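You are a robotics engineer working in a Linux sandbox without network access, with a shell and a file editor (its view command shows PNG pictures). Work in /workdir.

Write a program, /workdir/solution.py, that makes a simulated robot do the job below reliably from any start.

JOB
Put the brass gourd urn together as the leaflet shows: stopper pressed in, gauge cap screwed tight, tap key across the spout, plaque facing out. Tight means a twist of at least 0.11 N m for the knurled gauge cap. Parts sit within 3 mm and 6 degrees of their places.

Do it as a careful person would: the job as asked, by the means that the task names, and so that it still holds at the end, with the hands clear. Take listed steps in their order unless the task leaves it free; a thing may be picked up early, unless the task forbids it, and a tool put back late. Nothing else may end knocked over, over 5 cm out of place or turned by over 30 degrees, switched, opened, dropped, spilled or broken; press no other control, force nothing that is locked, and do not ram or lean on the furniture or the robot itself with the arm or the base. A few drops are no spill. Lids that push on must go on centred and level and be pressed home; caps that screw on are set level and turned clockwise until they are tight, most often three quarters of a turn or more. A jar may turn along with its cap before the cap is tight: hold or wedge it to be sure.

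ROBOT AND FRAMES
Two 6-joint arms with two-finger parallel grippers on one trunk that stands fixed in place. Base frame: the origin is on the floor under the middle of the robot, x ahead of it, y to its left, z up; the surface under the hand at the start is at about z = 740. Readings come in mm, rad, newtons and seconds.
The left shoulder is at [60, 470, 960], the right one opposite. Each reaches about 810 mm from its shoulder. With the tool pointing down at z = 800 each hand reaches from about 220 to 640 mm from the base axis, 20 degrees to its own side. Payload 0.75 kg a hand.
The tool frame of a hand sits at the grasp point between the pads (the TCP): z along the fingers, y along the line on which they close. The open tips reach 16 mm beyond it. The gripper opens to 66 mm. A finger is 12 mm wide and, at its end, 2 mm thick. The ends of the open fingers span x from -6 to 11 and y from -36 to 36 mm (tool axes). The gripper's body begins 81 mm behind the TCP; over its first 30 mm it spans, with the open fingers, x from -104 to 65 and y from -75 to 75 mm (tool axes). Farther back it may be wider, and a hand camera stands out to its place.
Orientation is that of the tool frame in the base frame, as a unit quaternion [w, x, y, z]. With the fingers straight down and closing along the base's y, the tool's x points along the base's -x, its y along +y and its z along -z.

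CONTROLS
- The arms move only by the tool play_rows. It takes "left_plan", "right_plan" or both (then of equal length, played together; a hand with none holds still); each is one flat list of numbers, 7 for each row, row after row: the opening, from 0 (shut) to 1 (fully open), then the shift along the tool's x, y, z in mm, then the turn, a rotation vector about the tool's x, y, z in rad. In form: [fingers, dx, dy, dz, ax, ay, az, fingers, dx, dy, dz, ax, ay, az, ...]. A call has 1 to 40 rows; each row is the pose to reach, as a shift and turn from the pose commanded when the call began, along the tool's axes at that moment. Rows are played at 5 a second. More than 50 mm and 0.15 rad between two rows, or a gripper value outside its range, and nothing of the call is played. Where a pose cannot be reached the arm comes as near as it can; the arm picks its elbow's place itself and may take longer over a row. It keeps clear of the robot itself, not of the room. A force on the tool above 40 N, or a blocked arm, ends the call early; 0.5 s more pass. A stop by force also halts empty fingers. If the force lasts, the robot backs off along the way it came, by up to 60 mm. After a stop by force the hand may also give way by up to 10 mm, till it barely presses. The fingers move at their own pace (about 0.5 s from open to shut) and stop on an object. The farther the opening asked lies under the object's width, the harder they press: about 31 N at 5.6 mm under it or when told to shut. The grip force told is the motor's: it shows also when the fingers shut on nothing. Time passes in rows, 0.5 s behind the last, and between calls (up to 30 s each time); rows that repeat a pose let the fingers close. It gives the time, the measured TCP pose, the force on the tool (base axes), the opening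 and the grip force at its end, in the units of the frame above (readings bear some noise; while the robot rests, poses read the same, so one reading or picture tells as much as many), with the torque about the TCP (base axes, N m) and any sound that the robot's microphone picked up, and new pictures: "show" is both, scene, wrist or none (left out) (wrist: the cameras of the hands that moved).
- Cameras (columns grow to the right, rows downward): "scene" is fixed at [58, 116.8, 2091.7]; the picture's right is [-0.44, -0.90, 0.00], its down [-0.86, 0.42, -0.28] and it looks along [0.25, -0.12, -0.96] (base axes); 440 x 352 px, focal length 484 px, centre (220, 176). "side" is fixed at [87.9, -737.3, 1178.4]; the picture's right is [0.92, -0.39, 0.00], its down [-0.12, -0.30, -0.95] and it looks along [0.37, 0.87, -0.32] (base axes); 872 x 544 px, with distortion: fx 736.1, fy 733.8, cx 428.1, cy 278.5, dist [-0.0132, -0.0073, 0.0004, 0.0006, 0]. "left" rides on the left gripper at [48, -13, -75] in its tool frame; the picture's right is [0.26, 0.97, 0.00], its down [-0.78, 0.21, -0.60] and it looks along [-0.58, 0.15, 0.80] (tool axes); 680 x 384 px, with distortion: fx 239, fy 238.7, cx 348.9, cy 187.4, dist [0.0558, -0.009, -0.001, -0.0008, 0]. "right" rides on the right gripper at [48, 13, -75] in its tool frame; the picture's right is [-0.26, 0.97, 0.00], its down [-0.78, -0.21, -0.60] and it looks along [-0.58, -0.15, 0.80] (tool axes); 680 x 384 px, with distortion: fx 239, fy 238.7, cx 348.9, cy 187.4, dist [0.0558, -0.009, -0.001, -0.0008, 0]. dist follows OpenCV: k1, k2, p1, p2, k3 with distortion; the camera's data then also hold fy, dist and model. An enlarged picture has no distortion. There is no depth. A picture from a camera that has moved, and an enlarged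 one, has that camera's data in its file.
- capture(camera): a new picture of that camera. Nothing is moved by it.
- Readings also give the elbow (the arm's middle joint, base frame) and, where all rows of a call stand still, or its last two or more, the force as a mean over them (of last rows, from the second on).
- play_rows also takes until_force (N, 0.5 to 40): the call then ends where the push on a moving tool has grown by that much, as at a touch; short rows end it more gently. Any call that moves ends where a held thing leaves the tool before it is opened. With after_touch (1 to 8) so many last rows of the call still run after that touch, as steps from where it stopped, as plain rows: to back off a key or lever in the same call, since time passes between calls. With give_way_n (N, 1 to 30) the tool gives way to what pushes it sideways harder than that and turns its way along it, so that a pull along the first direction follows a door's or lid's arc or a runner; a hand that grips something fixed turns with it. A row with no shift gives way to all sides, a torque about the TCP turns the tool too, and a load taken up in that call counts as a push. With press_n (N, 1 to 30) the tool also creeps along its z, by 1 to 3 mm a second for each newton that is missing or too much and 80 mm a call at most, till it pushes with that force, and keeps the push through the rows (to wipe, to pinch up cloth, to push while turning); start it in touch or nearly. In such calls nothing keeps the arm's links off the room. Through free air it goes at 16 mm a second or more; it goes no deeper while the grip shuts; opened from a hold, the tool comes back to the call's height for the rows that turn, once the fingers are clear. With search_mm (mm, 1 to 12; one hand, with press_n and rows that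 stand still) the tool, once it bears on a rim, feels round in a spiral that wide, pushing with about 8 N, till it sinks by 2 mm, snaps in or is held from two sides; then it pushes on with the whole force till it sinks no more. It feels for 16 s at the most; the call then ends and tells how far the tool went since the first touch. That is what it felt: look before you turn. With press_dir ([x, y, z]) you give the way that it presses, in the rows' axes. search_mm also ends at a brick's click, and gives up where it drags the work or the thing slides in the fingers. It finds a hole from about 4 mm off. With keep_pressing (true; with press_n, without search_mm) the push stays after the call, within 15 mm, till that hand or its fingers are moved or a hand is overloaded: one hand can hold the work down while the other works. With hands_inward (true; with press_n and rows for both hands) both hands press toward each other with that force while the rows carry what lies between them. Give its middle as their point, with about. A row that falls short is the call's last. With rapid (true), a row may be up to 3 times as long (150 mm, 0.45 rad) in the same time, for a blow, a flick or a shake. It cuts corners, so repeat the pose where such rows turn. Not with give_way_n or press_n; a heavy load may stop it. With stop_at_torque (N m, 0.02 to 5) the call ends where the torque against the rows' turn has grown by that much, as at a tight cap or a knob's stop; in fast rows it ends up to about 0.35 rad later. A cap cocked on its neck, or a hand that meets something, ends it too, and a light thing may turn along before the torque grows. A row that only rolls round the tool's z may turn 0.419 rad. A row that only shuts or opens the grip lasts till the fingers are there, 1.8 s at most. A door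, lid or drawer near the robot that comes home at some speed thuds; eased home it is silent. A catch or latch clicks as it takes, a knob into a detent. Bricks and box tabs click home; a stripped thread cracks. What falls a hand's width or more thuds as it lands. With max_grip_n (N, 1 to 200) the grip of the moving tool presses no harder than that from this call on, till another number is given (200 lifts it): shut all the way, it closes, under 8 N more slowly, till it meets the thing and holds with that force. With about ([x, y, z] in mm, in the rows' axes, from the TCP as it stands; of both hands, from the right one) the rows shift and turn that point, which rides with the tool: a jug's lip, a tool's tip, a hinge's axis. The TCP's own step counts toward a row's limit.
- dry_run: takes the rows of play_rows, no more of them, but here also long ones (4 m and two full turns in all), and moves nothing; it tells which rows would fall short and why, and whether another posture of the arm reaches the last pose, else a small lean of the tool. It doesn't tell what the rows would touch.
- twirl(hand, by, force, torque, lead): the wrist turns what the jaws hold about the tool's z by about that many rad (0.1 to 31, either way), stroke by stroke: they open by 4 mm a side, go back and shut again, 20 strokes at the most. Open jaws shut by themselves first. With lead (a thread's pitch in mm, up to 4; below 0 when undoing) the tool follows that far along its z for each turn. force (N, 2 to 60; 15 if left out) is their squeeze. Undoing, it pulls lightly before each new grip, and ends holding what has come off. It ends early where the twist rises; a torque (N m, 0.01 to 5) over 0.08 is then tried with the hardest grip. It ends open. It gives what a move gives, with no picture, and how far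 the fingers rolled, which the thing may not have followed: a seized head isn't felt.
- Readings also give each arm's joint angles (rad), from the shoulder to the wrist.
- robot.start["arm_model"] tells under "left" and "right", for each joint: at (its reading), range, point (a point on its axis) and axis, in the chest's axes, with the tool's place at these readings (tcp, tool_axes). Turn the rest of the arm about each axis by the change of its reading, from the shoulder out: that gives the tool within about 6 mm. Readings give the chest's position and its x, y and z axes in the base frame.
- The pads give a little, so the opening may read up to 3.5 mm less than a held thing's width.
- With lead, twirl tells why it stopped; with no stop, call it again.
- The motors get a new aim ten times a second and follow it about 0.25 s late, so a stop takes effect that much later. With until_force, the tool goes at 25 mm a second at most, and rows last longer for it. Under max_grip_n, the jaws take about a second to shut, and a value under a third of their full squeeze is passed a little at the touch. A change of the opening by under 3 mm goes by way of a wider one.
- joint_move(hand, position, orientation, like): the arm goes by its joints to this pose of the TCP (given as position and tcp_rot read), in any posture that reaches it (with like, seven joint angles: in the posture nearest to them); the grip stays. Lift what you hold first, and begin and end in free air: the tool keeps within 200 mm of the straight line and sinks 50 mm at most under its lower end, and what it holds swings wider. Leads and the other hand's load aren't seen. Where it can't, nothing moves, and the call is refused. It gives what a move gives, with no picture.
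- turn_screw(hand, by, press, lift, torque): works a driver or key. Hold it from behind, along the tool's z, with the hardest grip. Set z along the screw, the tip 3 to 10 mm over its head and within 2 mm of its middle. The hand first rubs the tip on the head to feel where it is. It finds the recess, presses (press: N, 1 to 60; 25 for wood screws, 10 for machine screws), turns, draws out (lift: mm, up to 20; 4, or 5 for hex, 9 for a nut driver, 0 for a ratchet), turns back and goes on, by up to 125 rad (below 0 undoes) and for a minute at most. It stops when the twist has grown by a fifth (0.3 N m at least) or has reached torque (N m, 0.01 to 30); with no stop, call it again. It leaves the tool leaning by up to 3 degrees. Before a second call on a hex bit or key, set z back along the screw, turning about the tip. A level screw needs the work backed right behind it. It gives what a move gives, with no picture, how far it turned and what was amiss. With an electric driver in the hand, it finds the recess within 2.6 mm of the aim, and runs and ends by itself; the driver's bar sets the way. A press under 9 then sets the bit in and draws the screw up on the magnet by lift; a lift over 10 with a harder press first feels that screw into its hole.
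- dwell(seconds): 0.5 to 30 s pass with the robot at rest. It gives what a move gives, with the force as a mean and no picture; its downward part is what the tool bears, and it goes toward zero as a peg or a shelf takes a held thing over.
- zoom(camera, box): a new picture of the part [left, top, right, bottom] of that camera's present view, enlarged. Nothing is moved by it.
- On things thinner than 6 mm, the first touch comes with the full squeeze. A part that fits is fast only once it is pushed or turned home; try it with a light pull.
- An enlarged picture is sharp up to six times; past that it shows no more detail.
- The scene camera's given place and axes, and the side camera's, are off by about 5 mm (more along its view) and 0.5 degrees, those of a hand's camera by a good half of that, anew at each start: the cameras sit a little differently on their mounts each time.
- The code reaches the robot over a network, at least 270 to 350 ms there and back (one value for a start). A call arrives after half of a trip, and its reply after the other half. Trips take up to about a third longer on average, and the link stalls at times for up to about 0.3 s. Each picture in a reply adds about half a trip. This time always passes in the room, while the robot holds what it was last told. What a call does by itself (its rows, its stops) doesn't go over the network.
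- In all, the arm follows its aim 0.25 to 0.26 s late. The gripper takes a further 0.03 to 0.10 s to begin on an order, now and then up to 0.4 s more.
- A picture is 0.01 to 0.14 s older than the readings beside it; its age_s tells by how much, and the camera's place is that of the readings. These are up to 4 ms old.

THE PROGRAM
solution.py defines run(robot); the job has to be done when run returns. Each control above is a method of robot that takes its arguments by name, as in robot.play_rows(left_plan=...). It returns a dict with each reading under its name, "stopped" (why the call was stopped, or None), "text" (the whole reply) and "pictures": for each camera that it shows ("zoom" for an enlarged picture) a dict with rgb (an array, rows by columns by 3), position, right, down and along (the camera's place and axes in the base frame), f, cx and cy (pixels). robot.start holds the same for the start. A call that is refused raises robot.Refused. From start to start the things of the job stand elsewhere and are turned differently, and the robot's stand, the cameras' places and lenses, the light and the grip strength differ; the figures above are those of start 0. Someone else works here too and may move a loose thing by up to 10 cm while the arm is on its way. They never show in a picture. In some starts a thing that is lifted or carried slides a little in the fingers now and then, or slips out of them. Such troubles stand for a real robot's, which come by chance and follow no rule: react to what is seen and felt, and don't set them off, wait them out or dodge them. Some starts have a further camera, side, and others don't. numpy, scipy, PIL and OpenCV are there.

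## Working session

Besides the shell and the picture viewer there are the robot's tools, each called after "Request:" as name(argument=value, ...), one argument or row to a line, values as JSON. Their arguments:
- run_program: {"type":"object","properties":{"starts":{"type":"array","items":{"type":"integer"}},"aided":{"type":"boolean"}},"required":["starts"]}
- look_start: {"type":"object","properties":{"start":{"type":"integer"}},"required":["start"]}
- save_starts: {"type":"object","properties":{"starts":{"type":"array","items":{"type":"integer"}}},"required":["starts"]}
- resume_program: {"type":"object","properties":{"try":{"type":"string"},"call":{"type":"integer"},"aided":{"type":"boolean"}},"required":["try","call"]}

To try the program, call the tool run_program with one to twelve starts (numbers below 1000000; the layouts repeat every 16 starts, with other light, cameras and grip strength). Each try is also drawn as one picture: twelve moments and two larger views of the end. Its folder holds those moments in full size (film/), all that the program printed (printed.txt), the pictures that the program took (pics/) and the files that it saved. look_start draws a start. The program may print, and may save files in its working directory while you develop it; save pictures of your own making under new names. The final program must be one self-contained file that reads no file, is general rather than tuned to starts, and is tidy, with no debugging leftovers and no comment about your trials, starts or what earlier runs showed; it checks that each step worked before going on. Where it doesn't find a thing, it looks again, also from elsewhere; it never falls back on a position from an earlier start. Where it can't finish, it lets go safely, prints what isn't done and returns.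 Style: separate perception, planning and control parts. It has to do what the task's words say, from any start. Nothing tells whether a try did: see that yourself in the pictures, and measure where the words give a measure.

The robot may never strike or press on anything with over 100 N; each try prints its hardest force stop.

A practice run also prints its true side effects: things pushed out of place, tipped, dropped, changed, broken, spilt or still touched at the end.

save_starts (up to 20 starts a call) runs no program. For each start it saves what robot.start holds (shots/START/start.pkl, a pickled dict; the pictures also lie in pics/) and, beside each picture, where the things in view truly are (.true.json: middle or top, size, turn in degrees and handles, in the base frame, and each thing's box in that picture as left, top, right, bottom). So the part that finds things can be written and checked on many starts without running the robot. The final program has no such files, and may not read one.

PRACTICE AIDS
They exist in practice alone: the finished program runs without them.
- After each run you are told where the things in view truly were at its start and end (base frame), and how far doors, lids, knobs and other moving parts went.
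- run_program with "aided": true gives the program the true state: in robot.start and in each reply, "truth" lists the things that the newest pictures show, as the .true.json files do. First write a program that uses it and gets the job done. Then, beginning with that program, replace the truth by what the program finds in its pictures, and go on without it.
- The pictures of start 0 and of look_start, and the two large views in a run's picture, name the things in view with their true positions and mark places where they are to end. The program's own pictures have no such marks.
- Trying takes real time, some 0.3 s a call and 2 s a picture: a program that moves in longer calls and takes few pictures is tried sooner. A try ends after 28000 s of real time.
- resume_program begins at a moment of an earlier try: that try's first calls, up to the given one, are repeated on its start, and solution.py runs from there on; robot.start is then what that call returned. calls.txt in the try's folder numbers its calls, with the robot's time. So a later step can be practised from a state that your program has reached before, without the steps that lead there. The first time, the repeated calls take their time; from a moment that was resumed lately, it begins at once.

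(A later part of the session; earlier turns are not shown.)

```bash
cd /workdir && ls && wc -l src/*.py
```

```text
build.py
dev
lg.sh
m.py
mont.py
pics
res.sh
runs
shots
show.py
solution.py
src
start0
sub.py
summ.py
   311 src/a_geometry.py
   207 src/b_models.py
    72 src/c_kinematics.py
   177 src/d_belief.py
   240 src/e_vision.py
   414 src/f_eyes.py
   430 src/g_planning.py
   207 src/h_control.py
   306 src/i_handling.py
   286 src/j_job.py
  2650 total
```

```bash
cd /workdir && cat src/g_planning.py
```

```text
# ======================================================================
# Planning: holds, strokes and routes that the arms reach and that touch nothing
# ======================================================================

TILTS = np.array([28, 32, 23, 38, 16, 45, 8, 49, 53, 0, 58, 63]) * DEG
OVERTURNING_TILTS = np.array([70, 80, 90, 100, 110, 120, 128, 135, 142, 152, 165, 180]) * DEG
PLATFORM_X, PLATFORM_Z = 170.0, 838.0
WORKABLE, EASY = 0.35, 0.6      # qualities of a hold


def rest_pose(hand):
    """Out of the way and of the scene camera's sight, with the hand's camera facing the work."""
    return tool_pose((285, 430 * hand.side, 1030), -62 * DEG * hand.side, 34 * DEG)


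def ease(hand, q):
    """From 1 down to 0 as the joints near their limits, the straight wrist or the stretched elbow."""
    if q is None:
        return 0.0
    return min(np.min((q - LOW_LIMIT) / (0.3, 0.3, 0.75, 0.3, 0.3, 0.3)),
               np.min((HIGH_LIMIT - q + hand.errors[:6]) / (0.25, 0.1, 0.25, 0.25, 0.25, 0.25)), 1)


def ways_in(part, grip):
    return [spin(bearing - grip.bearings[0]) @ pose(rot_x(lean_)) for lean_ in part.leans for bearing in grip.bearings]


def deeper(part):
    return replace(part, grips=tuple(replace(grip, height=grip.height - part.depth) for grip in part.grips))


def loose(part):
    """The part as one that is only to be moved about on the table."""
    return replace(part, grips=deeper(part).grips + part.low_grips, mouths=(Mouth(25),), leans=(0.0,), exact=False)


def off_table(T):
    """The tool's pose, raised a little if its fingertips would be in the table."""
    tips = T[2, 3] + 16 * T[2, 2] + min(-1.6 * T[2, 0], 8.5 * T[2, 0]) - 10 * abs(T[2, 1])
    return raised(T, min(TABLE_Z + 1.5 - tips, 9)) if tips < TABLE_Z + 1.5 else T


class Body:
    """A gripper, and what it holds, as points in the tool's axes; each point needs some room round it."""

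    def __init__(self, hand, opening, held=None):
        pieces = hand.pieces(opening) + [(FINGERTIPS[side], shift(0, side * opening / 2, 0)) for side in (1, -1)]
        if held:
            pieces.append((held.shape, held.local))
        self.points = np.vstack([apply(T, shape.cloud) for shape, T in pieces])
        self.padding = 0.025 * np.linalg.norm(self.points - PAD, axis=1)
        self.dip = 4.5 * (self.points[:, 2] > 4)        # the fingertips may come close to the table


@lru_cache(maxsize=None)
def bare_hand(hand, opening):
    return Body(hand, opening)


@lru_cache(maxsize=None)
def fits_round(hand, name, grip, tilt):
    """Whether the gripper, so tilted, meets the part with its pads alone."""
    points = apply(tool_pose((0, 0, grip.height), grip.bearings[0], tilt), bare_hand(hand, grip.width + 3).points)
    return tilt <= TILTS.max() or SHAPES[name].distance(points, 2).min() > 0


class Room:
    """What a hand has to keep clear of, with the things at the given poses."""

    def __init__(self, eyes, hand, poses, without=()):
        self.bodies = [(SHAPES[name], T, 0) for name, T in poses.items() if name not in without]
        for other in eyes.hands.values():
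            if other is not hand:
                T = rest_pose(other)
                self.bodies += [(shape, T @ place, 15) for shape, place in other.pieces()]
        self.centres = np.array([apply(T, shape.centre) for shape, T, _ in self.bodies])
        self.radii = np.array([shape.radius + extra for shape, _, extra in self.bodies])
        self.clutter = cKDTree(eyes.clutter[:, :2]) if len(eyes.clutter) else None

    def clearance(self, body, T, cap):
        """How far the body, with the tool at T, stays from everything; `cap` at the most."""
        points = apply(T, body.points)
        low, high, reach = points.min(0), points.max(0), cap + 6
        gaps = np.minimum(points[:, 2] + body.dip - TABLE_Z, np.maximum(points[:, 0] - PLATFORM_X, points[:, 2] - PLATFORM_Z))
        apart = np.linalg.norm(self.centres - np.clip(self.centres, low, high), axis=1) - self.radii
        for number in np.flatnonzero(apart < reach):
            shape, place, extra = self.bodies[number]
            gaps = np.minimum(gaps, shape.distance(apply(inverse(place), points), reach + extra) - extra)
        above = points[:, 2] - TABLE_Z - 20
        near = above < reach
        if self.clutter and near.any():
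            beside = self.clutter.query(points[near, :2], distance_upper_bound=reach + 5)[0] - 5
            gaps[near] = np.minimum(gaps[near], np.maximum(beside, above[near]))
        return min((gaps - body.padding).min(), cap)


@dataclass(frozen=True)
class Hold:
    quality: float
    hand: Hand = None
    grip: Grip = None
    grasp: np.ndarray = None    # the tool in the part's axes
    turn: float = 0.0           # for a stroke: how far the hand swings round the part's axis


class Planner:
    def __init__(self, eyes):
        self.eyes = eyes
        self.whim, self.chance = 0.0, np.random.default_rng(0)      # after setbacks, choices are varied

    def poses(self):
        return {thing.name: thing.pose for thing in self.eyes.known()}

    # ---------------------------------------------------------------- holds

    @staticmethod
    def reach(hand, T, rise):
        """How easily the arm goes straight up and down between T and `rise` above it."""
        level = 1 - (T[2, 1] / 0.36) ** 2       # the jaws are to close level
        low = hand.kinematics.solve(T) if level > 0 and T[2, 2] < -0.4 else None
        high = None if low is None else hand.kinematics.solve(raised(T, rise))
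        if high is None or np.abs(high - low).max() > 0.012 * rise + 0.3:
            return 0.0
        halfway = hand.kinematics.solve(raised(T, rise / 2))
        return min(ease(hand, low), ease(hand, high) + 0.15, ease(hand, halfway), level)

    @staticmethod
    def leeway(room, body, T, rise):
        """How freely the gripper goes straight up and down there, from 1 down to 0."""
        least = 1.0
        for height in (0, 8, 20, 35, 55, 80, 110):
            if height < rise and least > 0:
                least = min(least, room.clearance(body, raised(T, height), 5) / 5)
        return least

    def best_of(self, hand, room, body, tools, rise, floor, exact=True):
        """The quality and number of the best of the tool poses, if it beats `floor`. The first wins a tie.
        Work that need not be `exact` suffers less from an awkward posture."""
        tools = [off_table(T) for T in tools]
        reach = np.maximum([self.reach(hand, T, rise) for T in tools], 0.0) ** (1 if exact else 0.5)
        reach -= 1e-6 * np.arange(len(tools))
        reach *= 1 - self.whim * self.chance.random(len(tools))
        best = floor, None
        for number in np.argsort(-reach):
            if reach[number] <= best[0]:
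                break
            worth = min(reach[number], 0.1 * reach[number] + 0.9 * self.leeway(room, body, tools[number], rise))
            best = max(best, (worth, number), key=lambda entry: entry[0])
        return best

    def transfer(self, part, source, target, poses, floor=0.1):
        """The best hold for taking the part from `source` to `target` among things at the `poses`, if above `floor`."""
        best, rise = Hold(floor), part.mouths[0].height + 12
        tilts = TILTS if upright(source) or upright(target) else np.append(TILTS, OVERTURNING_TILTS)
        for hand in self.eyes.hands.values():
            room = Room(self.eyes, hand, poses, [part.name])
            for grip, tilt in itertools.product(part.grips, tilts):
                merit = 1 - min(abs(tilt - 28 * DEG), 50 * DEG) * 0.5 - self.whim * self.chance.random()
                if merit <= best.quality or not fits_round(hand, part.name, grip, tilt):
                    continue
                body, floor = bare_hand(hand, grip.opening), best.quality / merit
                grasps = [tool_pose((0, 0, grip.height), bearing, tilt) for bearing in grip.bearings]
                tools = [target @ way @ grasps[0] for way in ways_in(part, grip)]
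                put, way = self.best_of(hand, room, body, tools, rise, floor, part.exact)
                if way is not None:
                    take, way = self.best_of(hand, room, body, [source @ G for G in grasps], 40, floor, False)
                if way is not None:
                    best = Hold(merit * min(put, take), hand, grip, inverse(source) @ off_table(source @ grasps[way]))
        return best if best.hand else Hold(0.0)

    def hold_to_fit(self, part):
        """The hold for taking the part straight to its seat; a deep one, unless that is much more awkward."""
        poses = self.poses()
        task = poses[part.name], poses["urn"] @ part.seat, poses
        usual = self.transfer(part, *task)
        deep = self.transfer(deeper(part), *task, floor=max(0.75 * usual.quality, 0.1))
        return replace(deep, quality=usual.quality) if deep.hand else usual

    def way_in(self, hand, part, grip, target):
        """The pose, relative to `target`, in which the held part is best put there."""
        ways, held = ways_in(part, grip), inverse(self.eyes.things[part.name].local)
        room, tools = Room(self.eyes, hand, self.poses(), [part.name]), [target @ way @ held for way in ways]
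        best = self.best_of(hand, room, bare_hand(hand, grip.opening), tools, part.mouths[0].height + 12, 0.03)[1]
        return None if best is None else ways[best]

    def stroke(self, poses):
        """The hold with which a hand turns the cap farthest clockwise, by a third of a turn at the most."""
        best, grip, step = Hold(0.0), PARTS["cap"].grips[0], -10 * DEG
        bearings = np.arange(36) * step - heading(poses["cap"])
        for hand in self.eyes.hands.values():
            room, body = Room(self.eyes, hand, poses, ["cap"]), bare_hand(hand, grip.opening)
            for tilt in TILTS[[0, 3, 4, 5]]:
                grasps = [tool_pose((0, 0, grip.height), bearing, tilt) for bearing in bearings]
                worth = np.array([self.reach(hand, poses["cap"] @ G, 25) for G in grasps])
                for k in np.flatnonzero(worth > WORKABLE):
                    worth[k] = min(worth[k], self.leeway(room, body, poses["cap"] @ grasps[k], 25))
                for first, count in itertools.product(range(36), range(1, 13)):
                    least = np.roll(worth, -first)[:count + 1].min()
                    if least > WORKABLE and count * (1 + 0.3 * least) / 10 > best.quality:
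                        best = Hold(count * (1 + 0.3 * least) / 10, hand, grip, grasps[first], count * step)
        return best

    # ---------------------------------------------------------------- free places

    def stations(self, name, tilt):
        """Poses on the table, at that tilt, with room all round; the roomiest first."""
        shape, poses, places = SHAPES[name], self.poses(), table_grid(20, (260, 600, -260, 280))
        places = places[Delaunay(self.eyes.ground).find_simplex(places[:, :2]) >= 0]
        others = [apply(T, SHAPES[other].cloud) for other, T in poses.items() if other != name] + [self.eyes.clutter]
        rest = shape.resting(tilt) if tilt else np.eye(4)
        room = cKDTree(np.vstack(others)[:, :2]).query(places[:, :2])[0] - np.abs(apply(rest, shape.cloud)[:, :2]).max() - 10
        turns = [0.0] if shape.round and tilt % 180 == 0 else np.arange(8) * np.pi / 4
        return [pose(rot_z(turn), places[k]) @ rest
                for k in distinct_best(np.maximum(room, 0) ** 0.25, places, 45, 12) for turn in turns]

    def detour(self, part):
        """For a part that cannot go straight to its seat: the quality of a way by the table, a hold for now,
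        and the pose to set it down in. A part that has to be turned over takes several such steps."""
        poses, best = self.poses(), (0.1, Hold(0.0), None)
        source, goals = poses[part.name], [(1.0, part, poses["urn"] @ part.seat)]
        for tilt in part.rests[:1] if upright(source) else part.rests[:2] + part.rests[2:][-1:]:
            onward = []
            for T in self.stations(part.name, tilt):
                later = max(min(worth, self.transfer(how, T, goal, poses, best[0]).quality) for worth, how, goal in goals)
                if later > best[0]:
                    onward.append((0.95 * later, loose(part), T))
                    first = self.transfer(loose(part), source, T, poses, best[0])
                    best = (min(later, first.quality), first, T) if first.hand else best
                if best[0] > 0.7:
                    break
            if best[0] > WORKABLE:
                break
            goals = sorted(onward, key=lambda goal: -goal[0])[::max(len(onward) // 4, 1)][:3] or goals
        return best

    # ---------------------------------------------------------------- routes

    def vantages(self, point, distance):
        """Hands and their poses for looking at the point from side after side."""
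        sides = ((0, 30), (35, 45), (-35, 15), (35, 15), (-35, 45), (70, 20), (-70, 20), (0, 0))
        for (turn, tilt), hand in itertools.product(sides, self.eyes.hands.values()):
            toward = point - hand.kinematics.shoulder
            T = self.vantage(hand, point, np.arctan2(toward[1], toward[0]) + turn * DEG, tilt * DEG, distance)
            if T is not None:
                yield hand, T

    def vantage(self, hand, point, bearing, tilt, distance):
        """A free pose from which the hand's camera sees the point clear of the fingers, or None."""
        room, body = Room(self.eyes, hand, self.poses()), Body(hand, hand.opening, hand.held)
        for extra in (0, 40, 80, 120):
            T = tool_pose((0, 0, 0), bearing, tilt)
            camera = T @ hand.camera.local
            T = shift(*point - apply(camera, (distance + extra) * unit((-0.08, -0.33, 1)))) @ T
            if ease(hand, hand.kinematics.solve(T)) > 0.3 and room.clearance(body, T, 30) >= 30:
                return T
        return None

    def is_clear(self, hand):
        """Whether the hand, with what it holds, is well away from everything."""
        room = Room(self.eyes, hand, self.poses(), [hand.held.name] if hand.held else ())
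        return room.clearance(Body(hand, hand.opening, hand.held), hand.pose, 10) >= 10

    def route(self, hand, goal):
        """Joint stations from where the hand is to the pose `goal`, or None."""
        room = Room(self.eyes, hand, self.poses(), [hand.held.name] if hand.held else ())
        body, ends = Body(hand, hand.opening, hand.held), (hand.pose, goal)
        floors = [min(room.clearance(body, T, 20), 20) - 1.5 for T in ends]
        last = hand.joints_for(goal, slack=0.12)
        if last is None:
            return None

        def clear(q, to, margin):
            moved = np.linalg.norm(apply(hand.pose_at(to), body.points[::40]) - apply(hand.pose_at(q), body.points[::40]),
                                   axis=1).max()
            for part in np.linspace(0, 1, int(moved / 14) + 2)[1:]:
                T = hand.pose_at(q + part * (to - q))
                needed = min(margin, *(floor + 0.12 * np.linalg.norm((T - end)[:3, 3]) for floor, end in zip(floors, ends)))
                if room.clearance(body, T, margin) < needed:
                    return False
            return True

        def ladder(T, q, margin):
            """Ways up and back from one end of the route."""
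            back = unit(np.append((hand.kinematics.shoulder - T[:3, 3])[:2], 0))
            ways = [[q]]
            for lift, away in ((30, 0), (30, 0), (40, 0), (40, 0), (40, 20), (40, 20), (40, 20), (40, 20)):
                for draw in (away, 40):
                    above = shift(*(lift * UP + draw * back)) @ T
                    step = hand.joints_for(above, slack=0.05)
                    if step is not None and np.abs(step - ways[-1][-1]).max() < 1 and clear(ways[-1][-1], step, margin):
                        T = above
                        ways.append(ways[-1] + [step])
                        break
                else:
                    break
            return ways

        resting = hand.kinematics.solve(rest_pose(hand))
        high = hand.kinematics.solve(raised(rest_pose(hand), 130))
        for margin in (20, 9):
            if clear(hand.q, last, margin):
                return [last]
            ups, downs = ladder(hand.pose, hand.q, margin), ladder(goal, last, margin)
            pairs = sorted(itertools.product(ups, downs), key=lambda pair: len(pair[0]) + len(pair[1]))
            for up, down in pairs[1:]:
                if clear(up[-1], down[-1], margin):
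                    return up[1:] + down[::-1]
            for via in (resting, high):
                up, down = ([way for way in ways if clear(way[-1], via, margin)][:1] for ways in (ups, downs))
                if up and down:
                    return up[0][1:] + [via] + down[0][::-1]
        return None


class Towing(Planner):
    """Plans how to shift and turn the urn where the hands do not reach all that is to be done.
    Pulled by a fitting, the urn follows like a trailer whose axle lies behind its middle."""

    TRAIL, MOST_SHIFT = 52.0, 65.0
    CAP_DRAG = -11 * DEG        # the urn turns along as the cap comes tight
    TURNS = np.array([0, 15, -15, 30, -30, 45, -45, 60, -60, 75, -75, 90, -90]) * DEG

    def __init__(self, eyes):
        super().__init__(eyes)
        self.urn, self.home, self.hardest = eyes.things["urn"], None, None

    def poses_with(self, urn):
        """The poses of all things if the urn, with what is in it, stood so."""
        return {thing.name: urn @ thing.local if thing.parent is self.urn else urn if thing is self.urn else thing.pose
                for thing in self.eyes.known()}

    def workability(self, urn, parts, floor):
        """How well the hardest of the parts can be fitted if the urn stands so; 0 if not above `floor`."""
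        least = 1.0
        for part in sorted(parts, key=lambda part: part is not self.hardest):
            earlier = parts[:parts.index(part)]
            T = urn @ spin(self.CAP_DRAG * (PARTS["cap"] in earlier))
            poses = {**self.poses_with(T), **{other.name: T @ other.seat for other in earlier}}
            source, seat = poses[part.name], T @ part.seat
            put = self.transfer(part, seat, seat, poses, floor).quality
            direct = put and self.transfer(part, source, seat, poses, floor).quality
            if put and direct < min(EASY, least):
                direct = max(direct, 0.8 * min(put, self.transfer(loose(part), source, source, poses, floor).quality))
            least = min(least, direct)
            if part.name == "cap" and least > floor:
                least = min(least, self.stroke({**poses, "cap": seat}).quality)
            if least <= floor:
                self.hardest = part
                return 0.0
        return least

    def moved(self, urn, crank, before, turn, after):
        """The urn's pose once the crank has drawn it outward, swung it round and drawn it again."""
        axle = spin(crank.bearing) @ shift(-self.TRAIL, 0, 0)
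        return urn @ axle @ shift(before, 0, 0) @ spin(turn) @ shift(after, 0, 0) @ inverse(axle)

    def path(self, urn, crank, *legs):
        stations, done = [urn], np.zeros(3)
        for leg, step in zip(np.diag(legs), (20, 7.5 * DEG, 20)):
            count = round(abs(leg.sum()) / step)
            stations += [self.moved(urn, crank, *done + leg * k / count) for k in range(1, count + 1)]
            done += leg
        return stations

    def crank_holds(self, urn, crank):
        """The holds that can be taken on the crank without touching a part in the urn, the best first."""
        poses, grip, holds = self.poses_with(urn), crank.grip, []
        for hand in self.eyes.hands.values():
            room, fitted = Room(self.eyes, hand, poses), Room(self.eyes, hand, poses, ["urn"])
            for tilt, bearing in itertools.product(np.array([28, 42, 15, 56]) * DEG, grip.bearings):
                grasp = spin(crank.bearing) @ tool_pose((crank.radius, 0, grip.height), bearing, tilt)
                worth = self.reach(hand, urn @ grasp, 60)
                if worth > WORKABLE and fitted.clearance(bare_hand(hand, grip.width), urn @ grasp, 3) >= 2:
                    worth = min(worth, self.leeway(room, bare_hand(hand, grip.opening), urn @ grasp, 60))
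                    if worth > WORKABLE:
                        holds.append(Hold(worth - 0.1 * self.chance.random(), hand, grip, grasp))
        return sorted(holds, key=lambda hold: -hold.quality)

    def hold_for(self, path, holds):
        """The first of the holds with which the urn can be taken along the path, touching nothing; or None."""
        holds = [hold for hold in holds if self.reach(hold.hand, path[-1] @ hold.grasp, 60) > 0.3
                 and all(ease(hold.hand, hold.hand.kinematics.solve(T @ hold.grasp)) > 0.3 for T in path)]
        if not holds:
            return None
        around_ = {thing.name: thing.pose for thing in self.eyes.known() if self.urn not in (thing, thing.parent)}
        points = np.vstack([self.eyes.clutter] + [apply(T, SHAPES[name].cloud) for name, T in around_.items()])
        points = points[np.linalg.norm((points - path[0][:3, 3])[:, :2], axis=1) < 260]
        needed = np.minimum(self.urn.shape.distance(apply(inverse(path[0]), points), 14), 14) - 1
        if any(np.any(self.urn.shape.distance(apply(inverse(T), points), 14) < needed) for T in path[::-1]):
            return None
        for hold in holds[:6]:
            room, body = Room(self.eyes, hold.hand, around_), bare_hand(hold.hand, hold.grip.opening)
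            if all(room.clearance(body, T @ hold.grasp, 10) >= 10 for T in path[1:]):
                return hold
        return None

    def plan(self, parts):
        """The hold and the urn's path for the first of the tows that make the parts easy to fit at the least effort.
        None if they can be fitted as it stands, or if no tow helps."""
        start = levelled(self.urn.pose)
        self.home = start[:3, 3] if self.home is None else self.home
        best, chosen = self.workability(start, parts, 0.1), None
        queue, visited, tickets = [], set(), itertools.count()

        def cell(T):
            return tuple(np.round(np.append((T - start)[:2, 3] / 35, wrap(heading(T) - heading(start)) / (15 * DEG))))

        def branch(urn, effort, first):
            visited.add(cell(urn))
            for crank in CRANKS:
                holds = self.crank_holds(urn, crank)
                for legs in itertools.product((0, 40, -40), self.TURNS, (0, 40, -40)) if holds else ():
                    end = self.moved(urn, crank, *legs)
                    away = np.linalg.norm(end[:3, 3] - self.home)
                    if cell(end) not in visited and away < max(self.MOST_SHIFT, np.linalg.norm(start[:3, 3] - self.home)):
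                        more = effort + 120 + np.abs(legs) @ (0.7, 100, 0.7)
                        heapq.heappush(queue, (more + away, next(tickets), more, cell(end), urn, crank, legs, holds, first))

        if best < WORKABLE:
            branch(start, 0, None)
        while queue and best < EASY - 0.003 * len(visited):      # the longer the search, the less it asks
            effort, place, urn, crank, legs, holds, first = heapq.heappop(queue)[2:]
            path = None if place in visited else self.path(urn, crank, *legs)
            hold = path and self.hold_for(path, holds)
            if hold:
                worth = self.workability(path[-1], parts, max(best + 0.06, 0.2))
                if worth:
                    best, chosen = worth, first or (hold, path)
                branch(path[-1], effort, first or (hold, path))
        return chosen
```

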